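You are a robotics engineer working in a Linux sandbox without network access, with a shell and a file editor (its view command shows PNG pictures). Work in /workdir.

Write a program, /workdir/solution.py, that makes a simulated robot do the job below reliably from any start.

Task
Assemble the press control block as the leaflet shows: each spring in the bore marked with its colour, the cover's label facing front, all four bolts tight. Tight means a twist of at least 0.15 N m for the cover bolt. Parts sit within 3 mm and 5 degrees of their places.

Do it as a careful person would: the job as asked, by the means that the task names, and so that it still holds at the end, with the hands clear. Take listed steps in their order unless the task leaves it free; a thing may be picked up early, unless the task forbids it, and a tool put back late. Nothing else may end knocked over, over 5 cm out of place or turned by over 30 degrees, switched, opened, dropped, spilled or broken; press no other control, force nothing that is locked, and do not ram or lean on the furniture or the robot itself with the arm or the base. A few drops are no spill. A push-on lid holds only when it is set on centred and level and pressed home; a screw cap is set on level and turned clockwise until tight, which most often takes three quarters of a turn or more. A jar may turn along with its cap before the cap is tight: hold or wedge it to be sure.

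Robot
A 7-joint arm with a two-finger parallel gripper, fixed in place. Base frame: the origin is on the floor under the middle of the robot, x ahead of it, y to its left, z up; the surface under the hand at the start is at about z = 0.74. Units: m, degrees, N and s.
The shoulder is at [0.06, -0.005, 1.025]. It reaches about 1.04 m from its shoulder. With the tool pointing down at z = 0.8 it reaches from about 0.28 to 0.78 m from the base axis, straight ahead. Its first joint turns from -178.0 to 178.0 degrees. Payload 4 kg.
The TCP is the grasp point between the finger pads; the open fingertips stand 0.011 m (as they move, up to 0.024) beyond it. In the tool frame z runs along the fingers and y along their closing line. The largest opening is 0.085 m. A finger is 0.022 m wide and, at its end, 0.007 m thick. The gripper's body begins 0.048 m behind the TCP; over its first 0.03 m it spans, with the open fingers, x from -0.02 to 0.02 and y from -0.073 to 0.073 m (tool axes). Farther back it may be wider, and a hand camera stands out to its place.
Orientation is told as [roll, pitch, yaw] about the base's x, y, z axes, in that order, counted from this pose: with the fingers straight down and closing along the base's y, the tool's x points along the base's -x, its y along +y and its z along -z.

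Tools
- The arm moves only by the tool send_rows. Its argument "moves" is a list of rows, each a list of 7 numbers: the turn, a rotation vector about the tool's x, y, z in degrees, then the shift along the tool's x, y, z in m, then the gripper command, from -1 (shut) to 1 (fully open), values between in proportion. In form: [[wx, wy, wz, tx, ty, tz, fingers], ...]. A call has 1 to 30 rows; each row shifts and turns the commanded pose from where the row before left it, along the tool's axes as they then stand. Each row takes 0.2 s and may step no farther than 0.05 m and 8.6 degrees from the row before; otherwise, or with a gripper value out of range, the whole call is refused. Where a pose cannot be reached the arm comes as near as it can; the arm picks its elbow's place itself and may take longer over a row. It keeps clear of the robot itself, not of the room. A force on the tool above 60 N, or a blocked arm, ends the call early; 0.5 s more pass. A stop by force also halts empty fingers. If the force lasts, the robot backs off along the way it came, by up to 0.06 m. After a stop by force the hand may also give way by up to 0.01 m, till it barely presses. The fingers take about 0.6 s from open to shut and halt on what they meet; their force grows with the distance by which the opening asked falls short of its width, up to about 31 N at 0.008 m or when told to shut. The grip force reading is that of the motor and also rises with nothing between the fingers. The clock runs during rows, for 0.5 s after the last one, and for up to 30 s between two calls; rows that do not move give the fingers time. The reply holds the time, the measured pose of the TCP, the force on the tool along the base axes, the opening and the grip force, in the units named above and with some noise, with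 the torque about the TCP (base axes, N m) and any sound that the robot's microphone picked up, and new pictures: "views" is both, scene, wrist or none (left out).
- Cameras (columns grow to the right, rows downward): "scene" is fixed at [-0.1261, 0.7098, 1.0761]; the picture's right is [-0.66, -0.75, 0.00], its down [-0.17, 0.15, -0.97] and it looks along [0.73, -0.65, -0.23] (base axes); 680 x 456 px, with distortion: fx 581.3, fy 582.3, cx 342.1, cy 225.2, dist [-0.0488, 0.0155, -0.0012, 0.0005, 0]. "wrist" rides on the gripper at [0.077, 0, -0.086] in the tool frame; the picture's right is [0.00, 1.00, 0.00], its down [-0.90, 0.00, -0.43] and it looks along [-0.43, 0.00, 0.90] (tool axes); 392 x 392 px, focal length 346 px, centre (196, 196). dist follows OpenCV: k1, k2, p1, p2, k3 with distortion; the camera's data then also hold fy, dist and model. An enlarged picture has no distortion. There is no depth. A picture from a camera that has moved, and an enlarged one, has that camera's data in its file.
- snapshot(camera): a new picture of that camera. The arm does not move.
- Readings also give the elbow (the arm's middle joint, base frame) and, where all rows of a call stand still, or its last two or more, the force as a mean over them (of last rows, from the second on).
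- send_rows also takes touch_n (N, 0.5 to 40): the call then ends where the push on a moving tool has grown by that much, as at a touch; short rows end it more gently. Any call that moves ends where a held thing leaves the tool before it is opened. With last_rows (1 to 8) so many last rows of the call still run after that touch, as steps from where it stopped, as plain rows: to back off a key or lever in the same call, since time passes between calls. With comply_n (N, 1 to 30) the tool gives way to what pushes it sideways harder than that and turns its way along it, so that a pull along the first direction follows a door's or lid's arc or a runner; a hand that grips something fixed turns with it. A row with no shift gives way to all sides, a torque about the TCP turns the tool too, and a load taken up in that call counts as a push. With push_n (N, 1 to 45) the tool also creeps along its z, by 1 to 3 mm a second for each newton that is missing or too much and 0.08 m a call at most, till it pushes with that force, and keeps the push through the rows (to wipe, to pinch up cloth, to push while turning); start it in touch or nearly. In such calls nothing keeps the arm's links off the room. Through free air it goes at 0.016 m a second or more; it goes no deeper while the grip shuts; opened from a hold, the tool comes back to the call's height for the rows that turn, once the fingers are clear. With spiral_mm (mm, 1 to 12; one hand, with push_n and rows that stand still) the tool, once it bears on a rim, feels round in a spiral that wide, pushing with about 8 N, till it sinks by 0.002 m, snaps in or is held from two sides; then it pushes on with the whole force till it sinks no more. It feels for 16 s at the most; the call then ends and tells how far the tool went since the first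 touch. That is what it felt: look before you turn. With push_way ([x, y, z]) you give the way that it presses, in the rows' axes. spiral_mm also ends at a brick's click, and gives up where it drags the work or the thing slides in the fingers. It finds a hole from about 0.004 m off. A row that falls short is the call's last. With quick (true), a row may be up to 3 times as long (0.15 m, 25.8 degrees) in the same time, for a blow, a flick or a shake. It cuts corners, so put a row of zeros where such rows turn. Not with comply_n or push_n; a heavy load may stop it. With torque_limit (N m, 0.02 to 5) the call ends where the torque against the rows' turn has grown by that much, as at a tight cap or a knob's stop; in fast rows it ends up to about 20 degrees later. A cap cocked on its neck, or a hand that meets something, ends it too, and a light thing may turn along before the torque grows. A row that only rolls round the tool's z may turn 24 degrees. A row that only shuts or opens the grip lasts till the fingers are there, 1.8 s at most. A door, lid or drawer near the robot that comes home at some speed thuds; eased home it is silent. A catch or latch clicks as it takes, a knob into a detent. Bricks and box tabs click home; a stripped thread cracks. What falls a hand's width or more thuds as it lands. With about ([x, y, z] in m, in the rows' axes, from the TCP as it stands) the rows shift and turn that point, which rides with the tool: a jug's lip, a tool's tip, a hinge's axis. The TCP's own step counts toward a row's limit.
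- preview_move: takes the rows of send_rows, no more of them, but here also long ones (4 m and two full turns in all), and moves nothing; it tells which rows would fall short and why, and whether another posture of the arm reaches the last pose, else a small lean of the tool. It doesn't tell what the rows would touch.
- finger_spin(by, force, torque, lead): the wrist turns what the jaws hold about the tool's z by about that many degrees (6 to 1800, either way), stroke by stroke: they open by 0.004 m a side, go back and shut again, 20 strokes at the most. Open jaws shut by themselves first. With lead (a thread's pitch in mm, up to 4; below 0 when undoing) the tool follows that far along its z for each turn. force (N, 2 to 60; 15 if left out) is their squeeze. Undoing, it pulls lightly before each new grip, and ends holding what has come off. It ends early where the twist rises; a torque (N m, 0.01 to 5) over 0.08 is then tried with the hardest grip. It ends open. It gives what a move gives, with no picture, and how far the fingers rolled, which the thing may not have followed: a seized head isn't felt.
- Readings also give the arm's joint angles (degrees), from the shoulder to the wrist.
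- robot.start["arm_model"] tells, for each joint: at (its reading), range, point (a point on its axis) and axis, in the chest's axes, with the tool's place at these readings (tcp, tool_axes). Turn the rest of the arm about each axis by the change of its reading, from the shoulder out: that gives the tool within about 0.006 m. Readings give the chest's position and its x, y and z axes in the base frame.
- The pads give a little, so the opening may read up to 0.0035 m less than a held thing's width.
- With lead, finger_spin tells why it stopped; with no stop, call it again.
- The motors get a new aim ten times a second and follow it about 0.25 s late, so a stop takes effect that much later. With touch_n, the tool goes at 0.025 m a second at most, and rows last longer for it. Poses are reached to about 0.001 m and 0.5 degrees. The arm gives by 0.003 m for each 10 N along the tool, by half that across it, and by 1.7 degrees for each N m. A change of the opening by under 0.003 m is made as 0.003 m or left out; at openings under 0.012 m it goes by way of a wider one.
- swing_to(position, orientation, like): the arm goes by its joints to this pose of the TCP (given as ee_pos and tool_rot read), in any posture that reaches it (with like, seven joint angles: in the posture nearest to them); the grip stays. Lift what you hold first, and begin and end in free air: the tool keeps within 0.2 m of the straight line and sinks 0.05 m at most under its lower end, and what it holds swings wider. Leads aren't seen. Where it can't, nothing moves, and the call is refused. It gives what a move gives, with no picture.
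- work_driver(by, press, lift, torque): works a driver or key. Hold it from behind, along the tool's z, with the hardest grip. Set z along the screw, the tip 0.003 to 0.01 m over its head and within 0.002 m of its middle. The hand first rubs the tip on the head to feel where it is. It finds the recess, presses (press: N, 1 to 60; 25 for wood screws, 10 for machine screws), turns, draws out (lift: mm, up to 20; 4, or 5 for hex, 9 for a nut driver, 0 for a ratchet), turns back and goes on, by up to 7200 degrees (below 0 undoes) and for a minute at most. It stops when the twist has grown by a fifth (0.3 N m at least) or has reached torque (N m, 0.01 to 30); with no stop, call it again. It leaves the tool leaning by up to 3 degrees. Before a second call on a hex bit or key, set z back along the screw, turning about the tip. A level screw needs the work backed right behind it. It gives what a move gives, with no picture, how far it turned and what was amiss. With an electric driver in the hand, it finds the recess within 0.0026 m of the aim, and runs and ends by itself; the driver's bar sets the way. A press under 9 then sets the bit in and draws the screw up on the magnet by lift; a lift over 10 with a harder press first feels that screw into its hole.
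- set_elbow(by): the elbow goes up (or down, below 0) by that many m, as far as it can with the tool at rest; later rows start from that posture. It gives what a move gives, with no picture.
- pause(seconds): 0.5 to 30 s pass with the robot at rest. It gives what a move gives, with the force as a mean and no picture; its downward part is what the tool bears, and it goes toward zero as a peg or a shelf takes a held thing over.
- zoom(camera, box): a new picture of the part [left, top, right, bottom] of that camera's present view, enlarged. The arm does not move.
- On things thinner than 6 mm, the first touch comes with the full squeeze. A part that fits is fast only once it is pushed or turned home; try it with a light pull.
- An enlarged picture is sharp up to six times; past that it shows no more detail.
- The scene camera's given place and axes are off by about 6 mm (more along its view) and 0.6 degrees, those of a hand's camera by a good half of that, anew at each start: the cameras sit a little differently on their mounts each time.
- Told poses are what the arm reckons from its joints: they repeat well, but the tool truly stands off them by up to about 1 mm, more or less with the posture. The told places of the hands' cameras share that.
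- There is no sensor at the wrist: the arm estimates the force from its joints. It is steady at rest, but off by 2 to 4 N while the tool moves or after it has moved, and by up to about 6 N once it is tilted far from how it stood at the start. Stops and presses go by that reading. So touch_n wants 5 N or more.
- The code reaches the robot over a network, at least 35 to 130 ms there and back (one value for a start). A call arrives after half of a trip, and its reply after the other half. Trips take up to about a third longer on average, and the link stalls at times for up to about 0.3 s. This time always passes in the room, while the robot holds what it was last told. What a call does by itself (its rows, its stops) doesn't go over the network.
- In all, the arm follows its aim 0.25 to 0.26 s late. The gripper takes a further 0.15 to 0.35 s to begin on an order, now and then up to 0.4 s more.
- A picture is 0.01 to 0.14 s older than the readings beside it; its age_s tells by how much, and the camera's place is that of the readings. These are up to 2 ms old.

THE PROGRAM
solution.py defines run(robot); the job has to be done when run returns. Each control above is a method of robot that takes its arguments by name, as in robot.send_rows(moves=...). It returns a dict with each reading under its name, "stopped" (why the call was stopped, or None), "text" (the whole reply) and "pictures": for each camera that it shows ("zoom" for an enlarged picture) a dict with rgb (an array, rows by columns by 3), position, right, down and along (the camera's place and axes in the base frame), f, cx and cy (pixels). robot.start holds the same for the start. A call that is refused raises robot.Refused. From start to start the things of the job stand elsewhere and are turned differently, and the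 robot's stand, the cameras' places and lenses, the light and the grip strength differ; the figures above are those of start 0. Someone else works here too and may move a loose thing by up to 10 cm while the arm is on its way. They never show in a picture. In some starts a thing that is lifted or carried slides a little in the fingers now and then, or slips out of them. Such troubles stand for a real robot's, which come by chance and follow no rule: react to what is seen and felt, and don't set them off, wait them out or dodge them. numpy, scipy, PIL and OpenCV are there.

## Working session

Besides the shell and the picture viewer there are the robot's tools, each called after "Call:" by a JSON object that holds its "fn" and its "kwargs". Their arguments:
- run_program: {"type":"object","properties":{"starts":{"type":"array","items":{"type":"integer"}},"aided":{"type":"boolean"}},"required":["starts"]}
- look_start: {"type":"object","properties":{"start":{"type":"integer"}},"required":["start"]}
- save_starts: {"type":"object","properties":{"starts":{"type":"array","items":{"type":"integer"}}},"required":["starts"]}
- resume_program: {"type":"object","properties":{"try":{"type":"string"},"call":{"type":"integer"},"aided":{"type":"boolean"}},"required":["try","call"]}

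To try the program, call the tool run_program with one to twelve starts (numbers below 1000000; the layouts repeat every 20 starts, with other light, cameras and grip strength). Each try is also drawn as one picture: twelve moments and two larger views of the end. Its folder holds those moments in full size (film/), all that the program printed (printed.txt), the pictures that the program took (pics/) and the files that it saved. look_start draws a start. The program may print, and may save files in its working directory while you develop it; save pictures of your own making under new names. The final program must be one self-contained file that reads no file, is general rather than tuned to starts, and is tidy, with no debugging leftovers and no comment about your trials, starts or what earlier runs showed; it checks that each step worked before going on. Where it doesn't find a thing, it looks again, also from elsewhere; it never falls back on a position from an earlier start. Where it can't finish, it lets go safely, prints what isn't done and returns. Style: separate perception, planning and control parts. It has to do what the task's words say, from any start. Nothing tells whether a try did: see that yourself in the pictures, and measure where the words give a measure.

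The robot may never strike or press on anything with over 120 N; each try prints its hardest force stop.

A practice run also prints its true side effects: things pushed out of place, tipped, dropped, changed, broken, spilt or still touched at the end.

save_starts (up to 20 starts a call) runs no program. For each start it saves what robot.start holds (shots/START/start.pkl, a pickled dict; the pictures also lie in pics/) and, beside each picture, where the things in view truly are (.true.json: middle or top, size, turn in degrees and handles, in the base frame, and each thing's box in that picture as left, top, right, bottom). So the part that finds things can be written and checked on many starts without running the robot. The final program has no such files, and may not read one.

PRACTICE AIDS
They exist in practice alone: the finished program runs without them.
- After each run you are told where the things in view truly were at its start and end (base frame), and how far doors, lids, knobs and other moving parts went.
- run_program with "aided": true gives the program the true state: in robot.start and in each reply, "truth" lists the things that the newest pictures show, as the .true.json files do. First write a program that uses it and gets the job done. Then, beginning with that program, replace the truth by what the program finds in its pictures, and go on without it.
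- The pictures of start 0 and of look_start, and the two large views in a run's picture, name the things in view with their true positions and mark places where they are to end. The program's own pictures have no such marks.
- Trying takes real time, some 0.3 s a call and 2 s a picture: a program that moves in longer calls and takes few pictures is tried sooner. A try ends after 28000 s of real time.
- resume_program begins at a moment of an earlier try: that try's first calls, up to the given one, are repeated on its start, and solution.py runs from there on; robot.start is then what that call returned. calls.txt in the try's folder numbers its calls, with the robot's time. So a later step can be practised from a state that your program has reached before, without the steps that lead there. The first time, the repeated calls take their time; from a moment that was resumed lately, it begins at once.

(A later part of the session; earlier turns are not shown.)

```bash
cd /workdir && cat src/d_survey.py src/e_close.py src/e_stray.py
```

```text
# ---- The survey of the bench ----

@dataclass
class Bench:
    """What stands on the table, and what has been put into the block."""
    block: Block
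    leaflet: Leaflet = None
    cover: Frame = None
    racks: list = field(default_factory=list)
    key: list = field(default_factory=list)
    parts: list = field(default_factory=list)
    free: list = field(default_factory=list)
    filled: list = field(default_factory=list)
    covered: bool = False

    @property
    def cover_seat(self):
        return Frame(self.block.point(0, 0, COVER_SIZE[2]), self.block.yaw)

    def missing(self):
        """The kinds of which there are too few, on the table and in the block together."""
        kinds = [thing.kind for thing in self.parts + self.filled]
        return [kind for kind, count in PARTS_LIST.items() if kinds.count(kind) < count]

    def bodies(self):
        """The block and the cover."""
        cover = self.cover_seat if self.covered else self.cover
        return [self.block.solid] + ([cover_solid(cover)] if cover else [])

    def small_things(self):
        parts = self.parts + [Part(seat.kind, seat.top(self.block)) for seat in self.filled]
        return self.key + [part.solid for part in parts]

    def solids(self):
        return self.bodies() + self.racks + self.small_things() + [self.leaflet] * bool(self.leaflet)

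    def footprints(self):
        """What covers the table widely: the block, the cover, the leaflet and all behind it."""
        return self.bodies() + ([self.leaflet.footprint] if self.leaflet else [])

    def levels(self, kind, place):
        """The heights on which a part may rest at that place."""
        table = self.block.table
        levels = [table] + [solid.frame.origin[2] for solid in self.bodies() + self.racks
                            if solid.beside(place) < 0.01]
        in_rack = kind.raised and any(rack.beside(place) < -8 * MM for rack in self.racks)
        return levels + [table + kind.raised] * bool(in_rack)

    def lookalikes(self, kind, level):
        """The known things that could be taken for a part of this kind that rests at that level."""
        if kind.look == "grey":
            return self.solids()
        beside = [body for body in self.bodies() if body.frame.origin[2] > level + MM]
        marks = [Prism(Frame(self.block.mark(colour), 0), radius=MARK_RADIUS)
                 for colour in COLOURS if colour == kind.look]
        return beside + marks + self.small_things() + [self.leaflet] * bool(self.leaflet)


def disc(radius):
    """A round filter kernel with a radius in cells."""
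    ticks = np.arange(-np.ceil(radius), np.ceil(radius) + 1)
    return np.clip(radius + 0.5 - np.hypot(*np.meshgrid(ticks, ticks)), 0, 1).astype(np.float32)


class Chart:
    """Lays views over one another on level planes. A thing is sharp only at its own height."""

    HALF, CELL = np.array([0.4, 0.64]), 1.5 * MM

    def __init__(self, views, block):
        self.views = views
        self.table = block.table
        self.corner = Frame(block.point(*-self.HALF, -BLOCK_SIZE[2]), block.yaw)
        self.size = tuple(int(cells) for cells in 2 * self.HALF / self.CELL)
        self.clear = [view.clear for view in views]
        self.bare = self.mean("table", 0, unseen=0.5)
        self.clear = [view.clear * self.over_table(view) for view in views]

    def over_table(self, view):
        """One where the view looks at the table's top or at what stands on it."""
        bare = cv2.erode((self.bare > 0.9).astype(np.uint8), np.ones((7, 7), np.uint8))
        rim = max(cv2.findContours(bare, cv2.RETR_EXTERNAL, cv2.CHAIN_APPROX_SIMPLE)[0],
                  key=cv2.contourArea)
        beyond = np.ones_like(view.clear)
        view.blot(beyond, np.array([self.place(cell, 0) for cell in cv2.convexHull(rim)[:, 0]]))
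        return 1 - beyond

    def place(self, cell, height):
        return self.corner.point(cell[0] * self.CELL, cell[1] * self.CELL, height)

    def lay(self, view, image, height):
        lens = np.array([[view.focal, 0, view.centre[0] - 0.5],
                         [0, view.focal, view.centre[1] - 0.5], [0, 0, 1]])
        plane = np.c_[turn_z(self.corner.yaw)[:, :2] * self.CELL,
                      self.place((0, 0), height) - view.place]
        return cv2.warpPerspective(image, lens @ view.axes.T @ plane, self.size,
                                   flags=cv2.INTER_LINEAR | cv2.WARP_INVERSE_MAP)

    def sums(self, look, height, hiding=()):
        """The summed look at that height, and how many views see each cell past `hiding`."""
        total, count = 0, 0
        for view, clear in zip(self.views, self.clear):
            clear = clear.copy()
            for solid in hiding:
                view.blot(clear, solid.corners(self.table, 2 * MM))
            total += self.lay(view, view.shade(look) * clear, height)
            count += self.lay(view, clear, height)
        return total, count

    def mean(self, look, height, unseen=0.0):
        total, count = self.sums(look, height)
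        return np.where(count > 0.5, total / np.maximum(count, 0.5), unseen).astype(np.float32)

    def erase(self, image, solid, margin):
        """Clear the solid's footprint from the chart."""
        cells = self.corner.local(solid.corners(self.table, margin))[:, :2] / self.CELL
        cv2.fillConvexPoly(image, cv2.convexHull(cells.round().astype(np.int32)), 0)

    def boxes(self, mask, height, narrowest):
        """The upright boxes around the mask's patches, each with its longer side along y."""
        kernel = (disc(narrowest / 2 / self.CELL) > 0.5).astype(np.uint8)
        mask = cv2.morphologyEx(mask.astype(np.uint8), cv2.MORPH_OPEN, kernel)
        for rim in cv2.findContours(mask, cv2.RETR_EXTERNAL, cv2.CHAIN_APPROX_SIMPLE)[0]:
            middle, (across, along), angle = cv2.minAreaRect(rim)
            if across > along:
                across, along, angle = along, across, angle + 90
            yield Prism(Frame(self.place(middle, height), self.corner.yaw + angle),
                        ((across + 1) * self.CELL / 2, (along + 1) * self.CELL / 2))

    def spots(self, look, height, radius, hiding):
        """How much each cell looks like the middle of a round top of that radius."""
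        total, count = self.sums(look, height, hiding)
        inner, outer = disc(radius / self.CELL), disc((radius + 5 * MM) / self.CELL)
        gap = disc((radius + 1.5 * MM) / self.CELL)
        ring = outer - np.pad(gap, (len(outer) - len(gap)) // 2)
        within, around = (cv2.filter2D(total, -1, kernel) / np.maximum(
            cv2.filter2D(count, -1, kernel), 0.9 * kernel.sum()) for kernel in (inner, ring))
        return (within - around) * (cv2.filter2D(count, -1, ring) > 0.8 * ring.sum())


def find_leaflet(chart):
    """The leaflet, from the straight foot of the large patch that hides the table."""
    cell = 4 * chart.CELL
    hidden = cv2.resize(1 - chart.bare, None, fx=0.25, fy=0.25, interpolation=cv2.INTER_AREA)
    width, best = round(LEAFLET_WIDTH / cell), (0.55, None)
    pattern = np.zeros((width + 9 - width % 2, 27), np.float32)
    pattern[:, 11:13] = -1 / (2 * width)
    pattern[:, 13:] = -0.3 / (14 * 8)
    pattern[4:-4, 13:] = 1 / (14 * width)
    for angle in np.arange(-45, 45, 0.5):
        turn = cv2.getRotationMatrix2D((hidden.shape[1] / 2, hidden.shape[0] / 2), angle, 1)
        turned = cv2.warpAffine(hidden, turn, hidden.shape[::-1], borderValue=0.5)
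        _, score, _, foot = cv2.minMaxLoc(cv2.filter2D(turned, -1, pattern))
        if score > best[0]:
            foot = cv2.invertAffineTransform(turn) @ (foot[0] - 0.5, foot[1], 1)
            best = score, Leaflet(Frame(chart.place(4 * foot + 1.5, 0), chart.corner.yaw + angle))
    return best[1]


def cover_outline():
    x, y = COVER_SIZE[:2] / 2
    corners = [(-x, -y, 0), (x, -y, 0), (x, y, 0), (-x, y, 0)]
    return joined([arc(COVER_HOLE_RADIUS, (*hole, 0), count=20) for hole in BOLT_HOLES]
                  + [line(corners[i - 1], corners[i], (30, 12)[i % 2]) for i in range(4)])


def label_evidence(views, cover):
    """Above zero if the label is on the frame's front, below zero if it is on its back."""
    evidence = 0.0
    for view, side in product(views, (1, -1)):
        middle, flanks = (np.array([cover.point(-side * COVER_SIZE[0] / 2, y * MM, z * MM)
                                    for y in places for z in (-13, -16, -19)])
                          for places in (range(-30, 31, 4), (-72, -64, -56, 56, 64, 72)))
        facing = unit(view.place - middle.mean(axis=0)) @ turn_z(cover.yaw) @ (-side, 0, 0)
        red = view.relative[..., 0].copy()
        if (facing > 0.15 and view.sample(view.clear, np.vstack([middle, flanks])).mean() > 0.95
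                and view.sample(view.shade("blue"), flanks).mean() > 0.4):
            paler = np.log(view.sample(red, middle).mean() / np.median(view.sample(red, flanks)))
            evidence += side * facing * np.clip(2.5 * (paler - 0.6), -1, 1)
    return evidence


def find_cover(chart, bench):
    """The cover's frame, turned so that the label is most likely on its front."""
    blue = chart.mean("blue", COVER_SIZE[2])
    for solid in bench.footprints():
        chart.erase(blue, solid, 0.0)
    for box in chart.boxes(cv2.blur(blue, (3, 3)) > 0.7, COVER_SIZE[2], narrowest=0.018):
        if np.all(np.abs(2 * np.array(box.half) - COVER_SIZE[:2]) < (0.012, 0.02)):
            cover = box.frame
            return replace(cover, yaw=wrap(cover.yaw + 180 * (label_evidence(chart.views, cover) < 0)))
    return None


def find_racks(chart, bench):
    height = RACK_SIZES[:, 2].mean()
    white = chart.mean("white", height)
    for solid in bench.footprints():
        chart.erase(white, solid, 8 * MM)
    white = cv2.morphologyEx(white, cv2.MORPH_CLOSE, np.ones((13, 13), np.uint8))
    racks = []
    for box in chart.boxes(white > 0.6, height, narrowest=0.027):
        if box.half[0] < 0.035 and box.half[1] > 0.1:
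            size = min(RACK_SIZES, key=lambda size: abs(size[1] - 2 * box.half[1]))
            if abs(size[1] - 2 * box.half[1]) > 7 * MM:
                size = np.r_[2 * np.array(box.half), RACK_SIZES[:, 2].max()]
            racks.append(standing_box(box.frame, size, chart.table))
    return racks


def find_key(chart, bench):
    """The key's red handle and its stand."""
    red = chart.mean("red", HANDLE_HEIGHT)
    for solid in bench.footprints():
        chart.erase(red, solid, 4 * MM)
    return [solid for handle in chart.boxes(red > 0.7, HANDLE_HEIGHT + HANDLE_RADIUS, narrowest=0.008)
            if handle.half[1] > 0.022 for solid in
            (replace(handle, radius=MM), standing_box(handle.frame, STAND_SIZE, chart.table))]


def find_parts(chart, bench):
    """The round parts that stand on the table or in a rack, the likeliest first."""
    tall = [solid for solid in (bench.block.solid, bench.leaflet) if solid]
    scores = {}
    for kind, height, weight in [(CAGE, 54, 1.15), (POPPET, 54, 1.0), (DOWEL, 30, 1.0),
                                 (ORIFICE, 24, 1.4), (BOLT, 58, 1.35),
                                 *((spring, 35, 1.3) for spring in SPRINGS.values())]:
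        hiding = tall + bench.racks * (kind.look == "grey")
        scores[kind] = weight * chart.spots(kind.look, height * MM, kind.radius, hiding)
        for solid in bench.footprints() + bench.key + bench.racks * (not kind.raised):
            chart.erase(scores[kind], solid, 0.6 * kind.radius)
    parts = []
    while True:
        kind = max(scores, key=lambda kind: scores[kind].max())
        _, best, _, cell = cv2.minMaxLoc(scores[kind])
        if best < 0.45:
            return parts
        place = chart.place(cell, kind.length)
        racked = any(rack.beside(place) < -10 * MM for rack in bench.racks)
        part = Part(kind, place + UP * kind.raised * racked)
        real = racked or kind is not BOLT
        for other in scores if real else [kind]:
            chart.erase(scores[other], part.solid, other.radius)
        if real:
            parts.append(part)


def find_free_spots(chart):
    """Places on the table with bare table all round, each with that patch's radius."""
    room = cv2.distanceTransform((chart.bare > 0.6).astype(np.uint8), cv2.DIST_L2, 5) * chart.CELL
    return [(chart.place((x, y), 0), room[y, x]) for x in range(0, chart.size[0], 16)
            for y in range(0, chart.size[1], 16) if room[y, x] > 0.035]


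def survey_bench(chart, known):
    """The bench with everything that the chart shows around the block."""
    bench = replace(known, leaflet=find_leaflet(chart) or known.leaflet, cover=None)
    if not bench.covered:
        bench.cover = find_cover(chart, bench)
    racks = find_racks(chart, bench)
    bench.racks = racks if len(racks) >= len(known.racks) else known.racks
    bench.key = find_key(chart, bench) or known.key
    bench.parts = find_parts(chart, bench)
    bench.free = find_free_spots(chart)
    return bench


# ---- Close looks ----

SURE_FIT = 0.5


def ring_outline(rings):
    return joined(arc(radius, (0, 0, z), count=36) for radius, z in rings)


def shows_look(view, kind, top):
    """Whether an end of a part at that place has the kind's look."""
    return view.sample(view.shade(kind.look), top + arc(0.75 * kind.radius).points).mean() > 0.3


def locate_part(view, part, reach):
    """The part's top, if the part stands within `reach` of where it was last seen."""
    kind = part.kind
    top, share = locate(view, ring_outline(kind.rings), part.top, reach)
    painted = kind.look not in COLOURS or shows_look(view, kind, top)
    trace("locate", kind.name, share=share, moved=(top - part.top) / MM, painted=painted)
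    return top if share > SURE_FIT and painted else None


def proudness(view, kind, top):
    """How far over that place a part in its hole has its top; None if none is seen there."""
    if kind in SPRINGS.values():
        coil, above = (view.sample(view.shade(kind.look), top + arc(4.6 * MM).points + UP * z).mean()
                       for z in (-2 * MM, 0.025))
        trace("seated", kind.name, coil=coil, above=above)
        return 0.0 if coil > 0.35 and above < 0.2 else None
    outline, ray = ring_outline(kind.rings), view.place - top
    step, beside = 1.5 * view.pixel_size(top), unit(np.cross(UP, ray))
    shifts = np.array([beside * aside + UP * z for aside in np.arange(-1.5 * MM, 1.6 * MM, step)
                       for z in np.arange(-5 * MM, 0.016, 1.5 * step)])
    rough = shifts[np.argmax(shift_scores(view, outline.placed(top), shifts))]
    shift, share = fit_outline([view], lambda shift: outline.placed(top + shift),
                               rough, (0.3 * MM, 0.3 * MM, 2 * MM))
    height = shift[2] - ray[2] * (shift[:2] @ ray[:2]) / (ray[:2] @ ray[:2])    # on the hole's axis
    trace("seated", kind.name, share=share, height=height / MM, slope=ray[2] / np.hypot(*ray[:2]))
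    return height if share > SURE_FIT else None


def locate_cover(view, cover, reach):
    return locate_frame(view, cover_outline(), cover, reach)


def handle_outline(camera):
    """The edges of the key's handle, as seen from that place in the key's frame."""
    toward, along = unit(camera * (1, 0, 1)), np.array([0.0, 1.0, 0.0])
    across, end = np.cross(toward, along), along * (HANDLE_LENGTH / 2 - MM)
    rim = arc(HANDLE_RADIUS, span=120).placed(np.zeros(3), np.c_[toward, across, along])
    return joined(line(flank - end, flank + end, 24) + rim.placed(side * end)
                  for side in (1, -1) for flank in [side * HANDLE_RADIUS * across])


def key_outline(camera):
    """The edges of the whole key, as seen from that place in the key's frame."""
    flanks = [line((0, y, -0.4 * SHAFT_LENGTH), (0, y, -SHAFT_LENGTH), 8)
              for y in (-SHAFT_RADIUS, SHAFT_RADIUS)]
    tip = arc(SHAFT_RADIUS - 0.4 * MM, -UP * SHAFT_LENGTH, bearing(camera), span=90, count=80)
    return joined([handle_outline(camera), *flanks, tip])


def block_under_cover(view, block):
    """The block, from the cover that lies on it; None if unseen."""
    level = block.origin[2] + COVER_SIZE[2]
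    mask = (cv2.blur(view.shade("blue") * view.clear, (3, 3)) > 0.6).astype(np.uint8)
    for rim in cv2.findContours(mask, cv2.RETR_EXTERNAL, cv2.CHAIN_APPROX_SIMPLE)[0]:
        points = view.on_level(rim[:, 0], level)[:, :2].astype(np.float32)
        middle, (across, along), angle = cv2.minAreaRect(points)
        if across > along:
            across, along, angle = along, across, angle + 90
        if np.all(np.abs(np.array([across, along]) - COVER_SIZE[:2]) < 0.02):
            yaw = block.yaw + wrap(2 * (angle - block.yaw)) / 2
            cover = locate_cover(view, Frame(np.r_[middle, level], yaw), 0.012)
            if cover and abs(cover.origin[2] - level) < 0.012:
                return replace(block, origin=np.r_[cover.origin[:2], block.origin[2]], yaw=cover.yaw)
    return None


def locate_hole(view, near, radius):
    """The mouth of a hole of that radius near that place, if it is seen."""
    mouth, share = locate(view, arc(radius), near, 3 * MM)
    trace("hole", share=share, moved=(mouth - near) / MM)
    return mouth if share > SURE_FIT else None


def play_of_seat(view, seat, block):
    """How far off its bore's axis the poppet stands that is to take a spring; zero for other seats."""
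    mouth = block.point(*seat.hole, seat.kind.mouth)
    if seat.kind in SPRINGS.values():
        seen, share = locate(view, ring_outline(POPPET.rings), mouth, 1.5 * MM)
        trace("mouth", share=share, moved=(seen - mouth) / MM)
        if share > SURE_FIT:
            return seen - mouth
    return np.zeros(3)


def measure_grip(view, pose, grip, outline):
    """How the thing with that outline now sits in the hand; None if it isn't seen there.

    It can only slide in the plane of the pads and tilt about their closing line.
    """
    top, axes = grip.top(pose), turn_z(pose.heading)
    outline = outline.only(view.sample(view.clear, outline.placed(top, axes).points) > 0.9)

    def placed(values):
        return outline.placed(top + axes @ values[:3], axes @ turn_y(pose.lean - grip.lean + values[3]))

    shifts = np.array(list(product(np.arange(-3, 3.1, 0.5), (-0.4, 0, 0.4), np.arange(-10, 2, 0.5)))) * MM
    tilts = np.arange(-8, 8.1, 0.5)
    scores = [shift_scores(view, placed((0, 0, 0, tilt)), shifts @ axes.T) for tilt in tilts]
    tilt, shift = np.unravel_index(np.argmax(scores), np.shape(scores))
    values, share = fit_outline([view], placed, (*shifts[shift], tilts[tilt]), (0.5 * MM, MM, MM, 1))
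    trace("grip", share=share, shift=values[:3] / MM, tilt=values[3])
    if share < SURE_FIT:
        return None
    lean = grip.lean - values[3]
    return Grip(lean, turn_y(lean - pose.lean) @ ((top - pose.place) @ axes + values[:3]))


# ---- Parts that have fallen or have been moved ----

NEUTRAL_SHADE = 0.35
FLAT_BONUS = 0.06


def find_leads(chart, bench, kind, most=5):
    """Places that show the kind's look where no known thing accounts for it, the likeliest first."""
    body = bench.bodies()[-1 if bench.covered else 0]
    bases = [(0, None), (RACK_SIZES[:, 2].mean(), bench.racks),
             (body.frame.origin[2] - chart.table, [body])][:1 if kind.look == "grey" else 3]
    scores = {}
    for (base, supports), rise in product(bases, (kind.foot_radius, kind.length)):
        hiding = bench.lookalikes(kind, chart.table + base)
        score = chart.spots(kind.look, base + rise, kind.foot_radius, hiding)
        beside = np.ones_like(score)
        for solid in supports or []:
            chart.erase(beside, solid, 5 * MM)
        for solid in hiding:
            chart.erase(score, solid.footprint if solid is bench.leaflet else solid, MM)
        scores[base + rise] = score if supports is None else score * (1 - beside)
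    leads = []
    while len(leads) < most:
        height = max(scores, key=lambda height: scores[height].max())
        _, best, _, cell = cv2.minMaxLoc(scores[height])
        if best < 0.2:
            break
        leads.append(chart.place(cell, height))
        trace("lead", kind.name, best=best, at=leads[-1] * 1000)
        for score in scores.values():
            chart.erase(score, Prism(Frame(leads[-1], 0)), 0.025)
    return leads


def silhouette_probes(kind):
    """Points just inside and outside of a part's silhouette, and how much each counts.

    Each row holds the way along the axis, the way across it, the end's bulge, the way past the
    end and the weight.
    """
    half = kind.length / 2
    flanks = [(half - depth, side * (kind.radius_at(depth) + out * MM), 0, 0, weight / 16)
              for depth in np.linspace(2 * MM, kind.length - 2 * MM, 8) for side in (1, -1)
              for out, weight in ((-3.5, 0.25), (-1.3, 0.4), (1.3, -0.4), (3.5, -0.25))]
    ends = [(end * half, across * radius, end * radius, end * out * MM, weight / 6)
            for end, radius in ((1, kind.radius), (-1, kind.foot_radius)) for across in (-0.4, 0, 0.4)
            for out, weight in ((-1.6, 0.35), (1.3, -0.2), (3.5, -0.15))]
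    return np.array(flanks + ends, float)


def silhouette_scores(views, images, probes, racks, middles, axes):
    """For each placing of a part: how much more of its look lies inside its outline than around."""
    along, across, bulge, past, weight = probes.T
    spine = middles[:, None] + along[:, None] * axes[:, None]
    sunk = np.any([rack.distance(spine) < 0 for rack in racks], axis=0)
    total = 0
    for view, image in zip(views, images):
        rays = unit(middles - view.place)
        side = unit(np.cross(axes, rays) + 1e-9)
        ahead = past + bulge * np.abs(np.sum(axes * rays, axis=1, keepdims=True))
        points = spine + across[:, None] * side[:, None] + ahead[..., None] * np.cross(rays, side)[:, None]
        total += np.where(sunk, 0.4 * (weight > 0), view.sample(image, points)) @ weight
    return total / len(views)


def look_images(views, bench, kind, near):
    """How much each view shows of the kind's look, with known things of that look greyed out."""
    images = []
    for view in views:
        known = view.clear.copy()
        for solid in bench.lookalikes(kind, near[2]):
            view.blot(known, solid.corners(bench.block.table, MM))
        image = NEUTRAL_SHADE + known * (view.shade(kind.look) - NEUTRAL_SHADE)
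        images.append(cv2.GaussianBlur(image, (0, 0), 0.7 * MM / view.pixel_size(near)))
    return images


def fit_silhouette(score_of, kind, seeds, floor, flat):
    """The best-scoring part, by random search from the seeds: flat on the floor, or anyhow over it."""
    random = np.random.default_rng(0)
    middles = random.choice(seeds, 2000 if flat else 6000)
    axes = random.normal(size=middles.shape)
    lying = Part(kind, UP, turn_y(kind.lying_tilt) @ UP).resting(floor)
    for spread in 4 * MM * 0.72 ** np.arange(9):
        if flat:
            axes = unit(axes * (1, 1, 0)) * lying.axis[0] + UP * lying.axis[2]
            middles[:, 2] = lying.middle[2]
        axes = unit(axes)
        reach = kind.length / 2 * np.abs(axes[:, 2]) + kind.foot_radius * np.hypot(*axes[:, :2].T)
        scores = score_of(middles, axes) - 0.05 * np.maximum(floor - MM + reach - middles[:, 2], 0) / MM
        best = np.argsort(-scores)[:40]
        middle, axis, score = middles[best[0]], axes[best[0]], scores[best[0]]
        middles, axes = np.repeat(middles[best], 40, axis=0), np.repeat(axes[best], 40, axis=0)
        middles = middles + random.normal(0, spread, middles.shape)
        axes = axes + random.normal(0, 1.5 * spread / kind.length, axes.shape)
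        axes[::4] *= -1
        middles[0], axes[0] = middle, axis
    return score, Part(kind, middle + axis * kind.length / 2, axis)


def find_fallen(views, bench, kind, near):
    """The part that lies or leans around that place, by its silhouette; None if there is none."""
    images, table = look_images(views, bench, kind, near), bench.block.table
    ticks = np.arange(-0.036, 0.037, 2 * MM)
    grid = near + np.array(list(product(ticks, ticks, ticks)))
    grid = grid[grid[:, 2] > table + 3 * MM]
    seen = [view.sample(image, grid) for view, image in zip(views, images)]
    filled = (np.min(seen, axis=0) + np.median(seen, axis=0)) / 2
    if filled.max() < NEUTRAL_SHADE + 0.05:
        return None
    seeds = grid[filled > (NEUTRAL_SHADE + filled.max()) / 2]
    score_of = partial(silhouette_scores, views, images, silhouette_probes(kind), bench.racks)
    best, part = fit_silhouette(score_of, kind, seeds, table, flat=False)
    trace("free", kind.name, score=best, tilt=part.tilt, mid=part.middle * 1000)
    for level in bench.levels(kind, part.middle):
        score, flat = fit_silhouette(score_of, kind, seeds, level, flat=True)
        trace("flat", kind.name, score=score, level=level * 1000)
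        if score + FLAT_BONUS > best:
            best, part = score + FLAT_BONUS, flat
    return part if best > 0.42 else None


def find_standing(views, bench, kind, near):
    """The part that stands near that place on its foot or on its top, by the rings on its end."""
    best, part = SURE_FIT, None
    for level, rings in product(bench.levels(kind, near), filter(None, (kind.rings, kind.foot_rings))):
        outline = ring_outline(rings)
        rough = views[0].on_level(views[0].project(near), level + kind.length)
        end, _ = locate(views[0], outline, rough, 0.016)
        places, shares = zip(*(locate(view, outline, end, 2.5 * MM) for view in views))
        score = np.mean(shares) - 0.15 * max(np.max(np.linalg.norm(places - end, axis=1)) / MM - 1, 0)
        trace("standing", kind.name, level=level * 1000, share=score, foot=rings is not kind.rings, look=any(shows_look(view, kind, end) for view in views))
        if score > best and any(shows_look(view, kind, end) for view in views):
            best = score
            part = Part(kind, end) if rings is kind.rings else Part(kind, end - UP * kind.length, -UP)
    return part


def ribbing(view, part):
    """How sharply the flank changes along the axis where the part should have its grooves."""
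    depths = np.arange(*part.kind.ribbed, 0.25 * MM)
    side = unit(np.cross(part.axis, view.place - part.middle))
    turns = np.linspace(-0.7, 0.7, 15)[:, None]
    around = part.kind.radius * (np.cos(turns) * np.cross(side, part.axis) + np.sin(turns) * side)
    flank = part.top - depths[:, None, None] * part.axis + around
    brightness = np.log(view.sample(view.relative, flank).mean(axis=-1) + 0.05)
    return np.sort(np.abs(brightness[3:] - brightness[:-3]).mean(axis=1))[-len(depths) // 4:].mean()


def identify(views, bench, kind, near):
    """The part of this kind that the close views show near that place; None if there is none."""
    if part := find_standing(views, bench, kind, near):
        return part
    part = find_fallen(views, bench, kind, near)
    if part and kind.ribbed:
        trace("ribs", a=[ribbing(view, part) for view in views], b=[ribbing(view, part.reversed()) for view in views])
        return max(part, part.reversed(), key=lambda way: sum(ribbing(view, way) for view in views))
    return part.reversed() if part and kind.ends_alike and part.tilt > 90 else part
```

```bash
cd /workdir && cat src/h_arm.py && sed -n 1,250p src/i_job.py
```

```text
# ======================================================================================
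# Control
# ======================================================================================

class Trouble(Exception):
    """A step went wrong in a way that another attempt may mend."""


class Dropped(Trouble):
    """The held thing has left the fingers."""


class Arm:
    """Moves the tool along poses, works the gripper and takes pictures."""

    LONGEST_STEP, WIDEST_TURN, WIDEST_ROLL, MOST_ROWS = 0.047, 7.5, 23.5, 30
    FINEST_PIXEL, ELBOW_DRIFT = 0.18 * MM, 0.12

    def __init__(self, robot):
        self.robot = robot
        self.optics = Optics()
        self.bias = np.zeros(3)
        self.note(robot.start)
        self.fingers = self.finger_command(self.opening)

    def call(self, control, **arguments):
        try:
            return getattr(self.robot, control)(**arguments)
        except self.robot.Refused as refusal:
            raise Trouble(f"{control} was refused: {refusal}") from None

    def note(self, reply):
        self.reply = reply
        self.opening = reply["grip_width"]
        self.place = reply["ee_pos"] + self.bias
        self.axes = Rotation.from_euler("xyz", reply["tool_rot"], degrees=True).as_matrix() @ TOOL_DOWN

    @property
    def pose(self):
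        """The measured pose; its heading tells how far the wrist is wound."""
        heading = bearing(self.axes[:, 1]) - 90
        along = self.axes[:, 2] @ turn_z(heading)
        wound = natural_heading(self.place) + self.reply["joint angles"][6]
        return Pose(self.place, wound + wrap(heading - wound),
                    float(np.degrees(np.arctan2(-along[0], -along[2]))))

    @staticmethod
    def finger_command(opening):
        return float(np.clip(2 * opening / FULL_OPENING - 1, -1, 1))

    def still_rows(self, count):
        return [[0, 0, 0, 0, 0, 0, self.fingers]] * count

    def rows_along(self, poses, step):
        """Rows from the measured pose through the poses, so that no error builds up."""
        rows, start, place, axes = [], self.pose, self.place, self.axes
        for goal in poses:
            turn = np.hypot(goal.heading - start.heading, goal.lean - start.lean)
            count = int(max(np.linalg.norm(goal.place - start.place) / step,
                            turn / self.WIDEST_TURN)) + 1
            for share in np.arange(1, count + 1) / count:
                pose = start.toward(goal, share)
                turn = Rotation.from_matrix(axes.T @ pose.axes).as_rotvec(degrees=True)
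                rows.append([*turn.tolist(), *((pose.place - place) @ axes).tolist(), self.fingers])
                place, axes = pose.place, pose.axes
            start = goal
        return rows

    def send(self, rows, **options):
        """Run the rows; tells whether a touch that was asked for ended them."""
        for first in range(0, len(rows), self.MOST_ROWS):
            self.note(self.call("send_rows", moves=rows[first:first + self.MOST_ROWS], **options))
            stop = self.reply["stopped"]
            if stop and "left the tool" in stop:
                raise Dropped("it slipped out of the fingers")
            if stop and ("as was asked" in stop or "torque" in stop):
                return True
            if stop:
                raise Trouble(stop)
        return False

    def move(self, *poses, step=LONGEST_STEP, rest=0, **options):
        return self.send(self.rows_along(poses, step) + self.still_rows(rest), **options)

    def roll(self, by, **options):
        """Turn the tool clockwise about its own axis."""
        count = int(abs(by) / self.WIDEST_ROLL) + 1
        return self.send([[0, 0, by / count, 0, 0, 0, self.fingers]] * count, **options)

    def error_to(self, pose):
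        """How far the fingertips are from where the pose has them."""
        turn = Rotation.from_matrix(self.axes.T @ pose.axes).magnitude()
        return max(np.linalg.norm(self.place - pose.place), 0.05 * turn)

    def settle(self, pose, tolerance=0.35 * MM):
        """Correct what the last move left over."""
        for _ in range(3):
            if self.error_to(pose) < tolerance:
                return
            self.move(pose, rest=1)
        if self.error_to(pose) > tolerance + 1.5 * MM:
            trace("short", goal=pose.place, h=pose.heading, l=pose.lean, at=self.place, q=self.reply["joint angles"])
            raise Trouble("the arm falls short of its pose")

    def open_to(self, opening):
        self.fingers = self.finger_command(opening)
        self.send(self.still_rows(1))

    def grasp(self, width, play):
        """Shut the fingers; tells whether they hold something of that width, or up to `play` less."""
        self.open_to(0)
        if self.opening > width + 1.5 * MM:
            self.send(self.still_rows(3))
        return -play - 2.5 * MM < self.opening - width < 2.5 * MM

    def raise_elbow(self):
        """Bring the elbow back up if it has drifted to the side."""
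        _, normal = wrist_of(self.pose)
        if abs((self.reply["elbow"] - SHOULDER) @ normal) > self.ELBOW_DRIFT:
            q = self.reply["joint angles"]
            self.note(self.call("set_elbow", by=0.3))
            trace("elbow", q=q, to=self.reply["joint angles"])

    def untwist(self):
        """In free air: go back to the usual posture if the shoulder or the wrist has swung round."""
        swing, pitch, _, _, twist, bend, _ = self.reply["joint angles"]
        pose = self.pose
        toward = bearing(wrist_of(pose)[0])
        if pitch < 0 or bend < 0 or abs(twist) > 120 or abs(swing - toward) > 90:
            trace("swing", q=self.reply["joint angles"])
            roll = float(np.clip(pose.heading - natural_heading(pose.place), -170, 170))
            self.note(self.call("swing_to", position=list(self.reply["ee_pos"]),
                                orientation=list(self.reply["tool_rot"]),
                                like=[toward, 25, 0, 85, 0, 70, roll]))
            trace("swung", q=self.reply["joint angles"])

    def view_of(self, picture):
        """The picture as a view. Its camera's place also shows how far the arm's readings are off."""
        view = View(picture, self.opening, self.optics)
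        self.bias = self.bias + 0.25 * np.clip(view.tool_place - self.place, -MM, MM)
        self.note(self.reply)
        return view

    def look(self):
        return self.view_of(self.call("snapshot", camera="wrist")["pictures"]["wrist"])

    def look_closely(self, points, margin):
        """An enlarged picture that holds the points and `margin` around them."""
        seen = ((np.atleast_2d(points) - self.place) @ self.axes - CAMERA_PLACE) @ CAMERA_AXES
        camera = self.robot.start["pictures"]["wrist"]
        pixels = (camera["cx"], camera["cy"]) + camera["f"] * seen[:, :2] / seen[:, 2:]
        size = len(camera["rgb"])
        scale = camera["f"] / seen[:, 2].min()
        half = np.ptp(pixels, axis=0).max() / 2 + scale * margin + 0.02 * camera["f"]
        half = float(np.clip(half, min(scale * self.FINEST_PIXEL, 1) * size / 2, size / 2))
        x, y = np.clip((pixels.min(axis=0) + pixels.max(axis=0)) / 2, half, size - half).tolist()
        reply = self.call("zoom", camera="wrist", box=[x - half, y - half, x + half, y + half])
        return self.view_of(reply["pictures"]["zoom"])


# ======================================================================================
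# The job
# ======================================================================================

TOUCH = 7.0
CREEP_STEP = 1.5 * MM
STROKE, MOST_STROKES = 240.0, 9
FIRM_TORQUE, CORNER_RISE = 0.35, 0.5 * MM
NUDGES = np.array([(x, y, 0) for x, y in ((0, 0), (-1.3, 0), (1.3, 0), (0, 1.3), (0, -1.3), (0, 0),
                                          (-2.6, 0), (2.6, 0))]) * MM
MOST_PROUD = 3.5 * MM
ATTEMPTS = 7


class Job:
    """Leads the arm through the leaflet's steps, and checks each of them."""

    def __init__(self, robot):
        self.arm = Arm(robot)
        self.bench = None
        self.held = None
        self.stale = False

    # ---- Moving about ----

    def spheres(self):
        hand = hand_spheres(round(self.arm.opening, 3))
        return np.vstack([hand, self.held.held_spheres]) if self.held else hand

    def travel(self, goal):
        *way, _ = plan_route(self.bench, self.arm.pose, goal, self.spheres())
        if way:
            self.arm.move(*way)
            self.arm.raise_elbow()
        self.arm.move(goal, rest=1)
        self.arm.settle(goal, tolerance=4 * MM)

    def view_from(self, pose):
        self.travel(pose)
        return self.arm.look()

    def rise(self):
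        """Go up, over the leaflet's height."""
        self.arm.move(*climb(self.arm.pose, NOMINAL_TABLE + 0.2, 0.62))
        self.arm.move(*climb(self.arm.pose, NOMINAL_TABLE + 0.36, 0.55))
        self.arm.untwist()
        self.arm.raise_elbow()

    # ---- Handling ----

    def lower(self, pose, touch=TOUCH, creep=0.0):
        """From straight over the pose, feel down to it; tells how far over it the tool stopped.

        It creeps for the first stretch, so that a touch there doesn't shift the load in the fingers.
        """
        start = self.arm.place[2]
        self.arm.settle(pose.at_height(start))
        heights = np.arange(start - CREEP_STEP, max(start - creep, pose.place[2]), -CREEP_STEP)
        if self.arm.move(*map(pose.at_height, heights), pose, touch_n=touch):
            return self.arm.place[2] - pose.place[2]
        return 0.0

    def take(self, grasp):
        """Come down on the thing with the fingers on either side of it, and grip it."""
        short = self.lower(grasp.pose)
        if short > 2.5 * MM:
            raise Trouble("the fingers met something on their way down")
        self.arm.settle(grasp.pose.moved(UP * (short + MM) * (short != 0)), tolerance=0.5 * MM)
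        if not self.arm.grasp(grasp.width, grasp.play):
            self.arm.open_to(grasp.width + 2 * grasp.gap)
            raise Trouble("the fingers did not close on it")
        self.held = grasp
        trace("took", width=self.arm.opening * 1000, short=short / MM)

    def let_go(self):
        held, self.held = self.held, None
        self.arm.open_to(held.width + 2 * RELEASE_GAP)

    def set_down(self, pose):
        """Put what the hand holds down at the pose, and lift the hand clear of it."""
        self.travel(pose.moved(UP * 0.03))
        short = self.lower(pose)
        trace("set down", short=short / MM)
        self.let_go()
        self.arm.move(self.arm.pose.moved(UP * 0.04))

    # ---- Finding things ----

    def search_block(self):
        self.rise()
        for pose in search_poses():
            self.arm.move(*sweep(self.arm.pose, pose), rest=1)
            view = self.arm.look()
            colour = table_colour(view)
            if colour is not None:
                self.arm.optics.table_rgb = view.table_rgb = colour
                if block := find_block(view, NOMINAL_TABLE + BLOCK_SIZE[2]):
                    return block
        raise Trouble("the block is not to be seen")

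    def find_block_again(self):
        """Look round the block's last place, and take on the place where it is now."""
        bench, block = self.bench, self.bench.block
        spots = [(0, 0), (-0.1, 0.1), (-0.1, -0.1), (0, 0.18), (0, -0.18), (0.1, 0)]
        poses = [overview(block.point(x + MARK_X, y), 0.36) for x, y in spots]
        for pose in with_room(bench, poses, self.spheres()):
            view = self.view_from(pose)
            found = block_under_cover(view, block) if bench.covered else find_block(view, block.origin[2])
            if found and found.bore_y == block.bore_y:
                trace("block", moved=(found.origin - block.origin) / MM, yaw=found.yaw - block.yaw)
                bench.block = replace(found, yaw=block.yaw + wrap(found.yaw - block.yaw))
                return True
        return False

    def sight_block(self, view):
        """Correct the block's place by its marks in the view; tells whether they were there."""
        block = self.bench.block
        marks = sight_marks(view, block, reach=3.5 * MM)
        if marks:
            shift = np.mean([place - block.mark(colour) for colour, place in marks.items()], axis=0)
            trace("marks", n=len(marks), shift=shift / MM)
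            block.origin = block.origin + shift
        return bool(marks)

    def survey_views(self):
        views = []
        for pose in survey_poses(self.bench.block):
            self.arm.move(*sweep(self.arm.pose, pose), rest=1)
            views.append(self.arm.look())
        self.arm.untwist()
        return views

    def explore(self):
        """Find the block, learn the camera's mount from it and take stock of the table."""
        self.bench = Bench(self.search_block())
        views = self.survey_views()
        self.bench.leaflet = find_leaflet(Chart(views, self.bench.block))
        poses = with_room(self.bench, calibration_poses(self.bench.block), self.spheres())
        result = calibrate([self.view_from(pose) for pose in poses], self.bench.block)
        if len(poses) < 4 or not result:
            raise Trouble("the sightings of the block disagree")
        self.arm.optics.mount, self.bench.block = result
        for view in views:
            view.set_mount(self.arm.optics.mount)
        self.bench = survey_bench(Chart(views, self.bench.block), self.bench)
        self.stale = False
        trace("stock", [(p.kind.name, np.round(p.top[:2], 3).tolist()) for p in self.bench.parts])

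    def survey_again(self):
        """Take stock anew. Parts that are no longer where they were are searched for."""
        self.rise()
        self.arm.open_to(FULL_OPENING)
        self.find_block_again()
        self.rise()
        chart, before = Chart(self.survey_views(), self.bench.block), self.bench.parts
        self.bench = bench = survey_bench(chart, self.bench)
        seen = bench.parts
        bench.parts = [part for part in before if part.tilt == 0 and among(part, seen)]
        trace("stock", len(bench.parts), [(p.kind.name, np.round(p.top[:2], 3).tolist()) for p in seen if not among(p, bench.parts)])
        for kind in bench.missing():
            leads = [part.top for part in seen + before if part.kind is kind and not among(part, bench.parts)]
            for lead in leads + find_leads(chart, bench, kind):
                if kind in bench.missing():
                    self.retrieve(kind, lead)
        self.stale = False

    def examine(self, kind, near):
        """Look at the place from several sides; gives the part of this kind that is there, if any."""
        views = []
        self.arm.fingers = self.arm.finger_command(FULL_OPENING)
        for pose in close_views(self.bench, near):
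            self.travel(pose)
            views.append(self.arm.look_closely(near, 0.03 + kind.length / 2))
        part = identify(views, self.bench, kind, near) if len(views) > 1 else None
        trace("EXAM", kind.name, views=len(views), near=near * 1000, **(dict(mid=part.middle * 1000, tilt=part.tilt, az=bearing(part.axis)) if part else {}))
        return None if not part or among(part, self.bench.parts) else part

    def retrieve(self, kind, near):
        """If a stray part is near that place, stand it where it can be taken, and list it."""
        for _ in range(4):
            part = self.examine(kind, near)
            if not part:
                return
            ready = part.tilt == 0 and any(grasps_of(self.bench, part))
            plan = None if ready else plan_righting(self.bench, part)
            if not plan:
                return self.bench.parts.append(part)
            grasp, release = plan
            trace("righting", lean=grasp.pose.lean, roll=roll_of(grasp.pose), width=grasp.width / MM, down=release.lean, to=release.place * 1000)
            self.arm.fingers = self.arm.finger_command(grasp.width + 2 * grasp.gap)
            self.travel(grasp.pose.moved(UP * (part.solid.frame.origin[2] - part.lowest + 0.012)))
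            self.take(grasp)
            self.set_down(release)
            near = carried(part, grasp.pose, release).middle

    # ---- The round parts ----

    def find_part(self, part, pose):
        """Pin the part down from the pose, or else from straight above."""
        self.travel(pose)
        top = locate_part(self.arm.look_closely(part.top, part.kind.radius + 0.012), part, 9 * MM)
        if top is None:
            for above in with_room(self.bench, [overview(part.top, 0.24)], self.spheres()):
                self.travel(above)
                top = locate_part(self.arm.look_closely(part.top, 0.035), part, 0.014)
        if top is None:
            self.bench.parts.remove(part)
            raise Trouble(f"the {part.kind.name} is not where it was")
        part.top = top

    def fetch(self, seat):
        kind, bench = seat.kind, self.bench
        width = 2 * kind.radius
        plan = plan_transfer(bench, seat, [part for part in bench.parts if part.kind is kind and part.tilt == 0])
        if not plan:
            raise Trouble(f"no {kind.name} is seen where the fingers have room")
        part, heading, grip = plan
        self.arm.fingers = self.arm.finger_command(width + 2 * FINGER_GAP)
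        self.find_part(part, look_pose(bench, part, heading, grip))
        _, heading, grip = plan_transfer(bench, seat, [part]) or plan
        trace("plan", seat.name, lean=grip.lean, roll=heading - natural_heading(part.top), top=part.top * 1000)
        self.travel(look_pose(bench, part, heading, grip))
        bench.parts.remove(part)
        self.take(Grasp(grip.pose(part.top, heading), width, part.spheres, grip=grip))

    def aim(self, seat):
        """Bring the held part over its hole; gives the heading, and where its top is when it is let go."""
        kind, held = seat.kind, self.held
        for _ in range(3):
            block = self.bench.block
            placing = plan_placing(self.bench, seat, held.grip)
            if not placing:
                raise Trouble("the fingers have no room at its seat")
            heading, drop, _ = placing
            self.travel(held.grip.pose(seat.hover(block), heading))
            mouth = block.point(*seat.hole, kind.mouth)
            if kind is BOLT:
                seen = locate_hole(self.arm.look_closely(mouth, 0.012), mouth, COVER_HOLE_RADIUS)
                if seen is not None:
                    block.origin = block.origin + seen - mouth
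                    return heading, seat.top(block) + UP * drop
            else:
                mark = min(map(block.mark, COLOURS), key=lambda mark: flat_distance(mark, mouth)
                           + (not in_sight(self.arm.pose, held.width, mark, MARK_RADIUS)))
                view = self.arm.look_closely([mouth, mark], 0.012)
                trace("HAND", kind.name, top=held.grip.top(self.arm.pose) * 1000, heading=heading)
                if self.sight_block(view):
                    return heading, seat.top(block) + UP * drop + play_of_seat(view, seat, block)
            if not self.find_block_again():
                break
```

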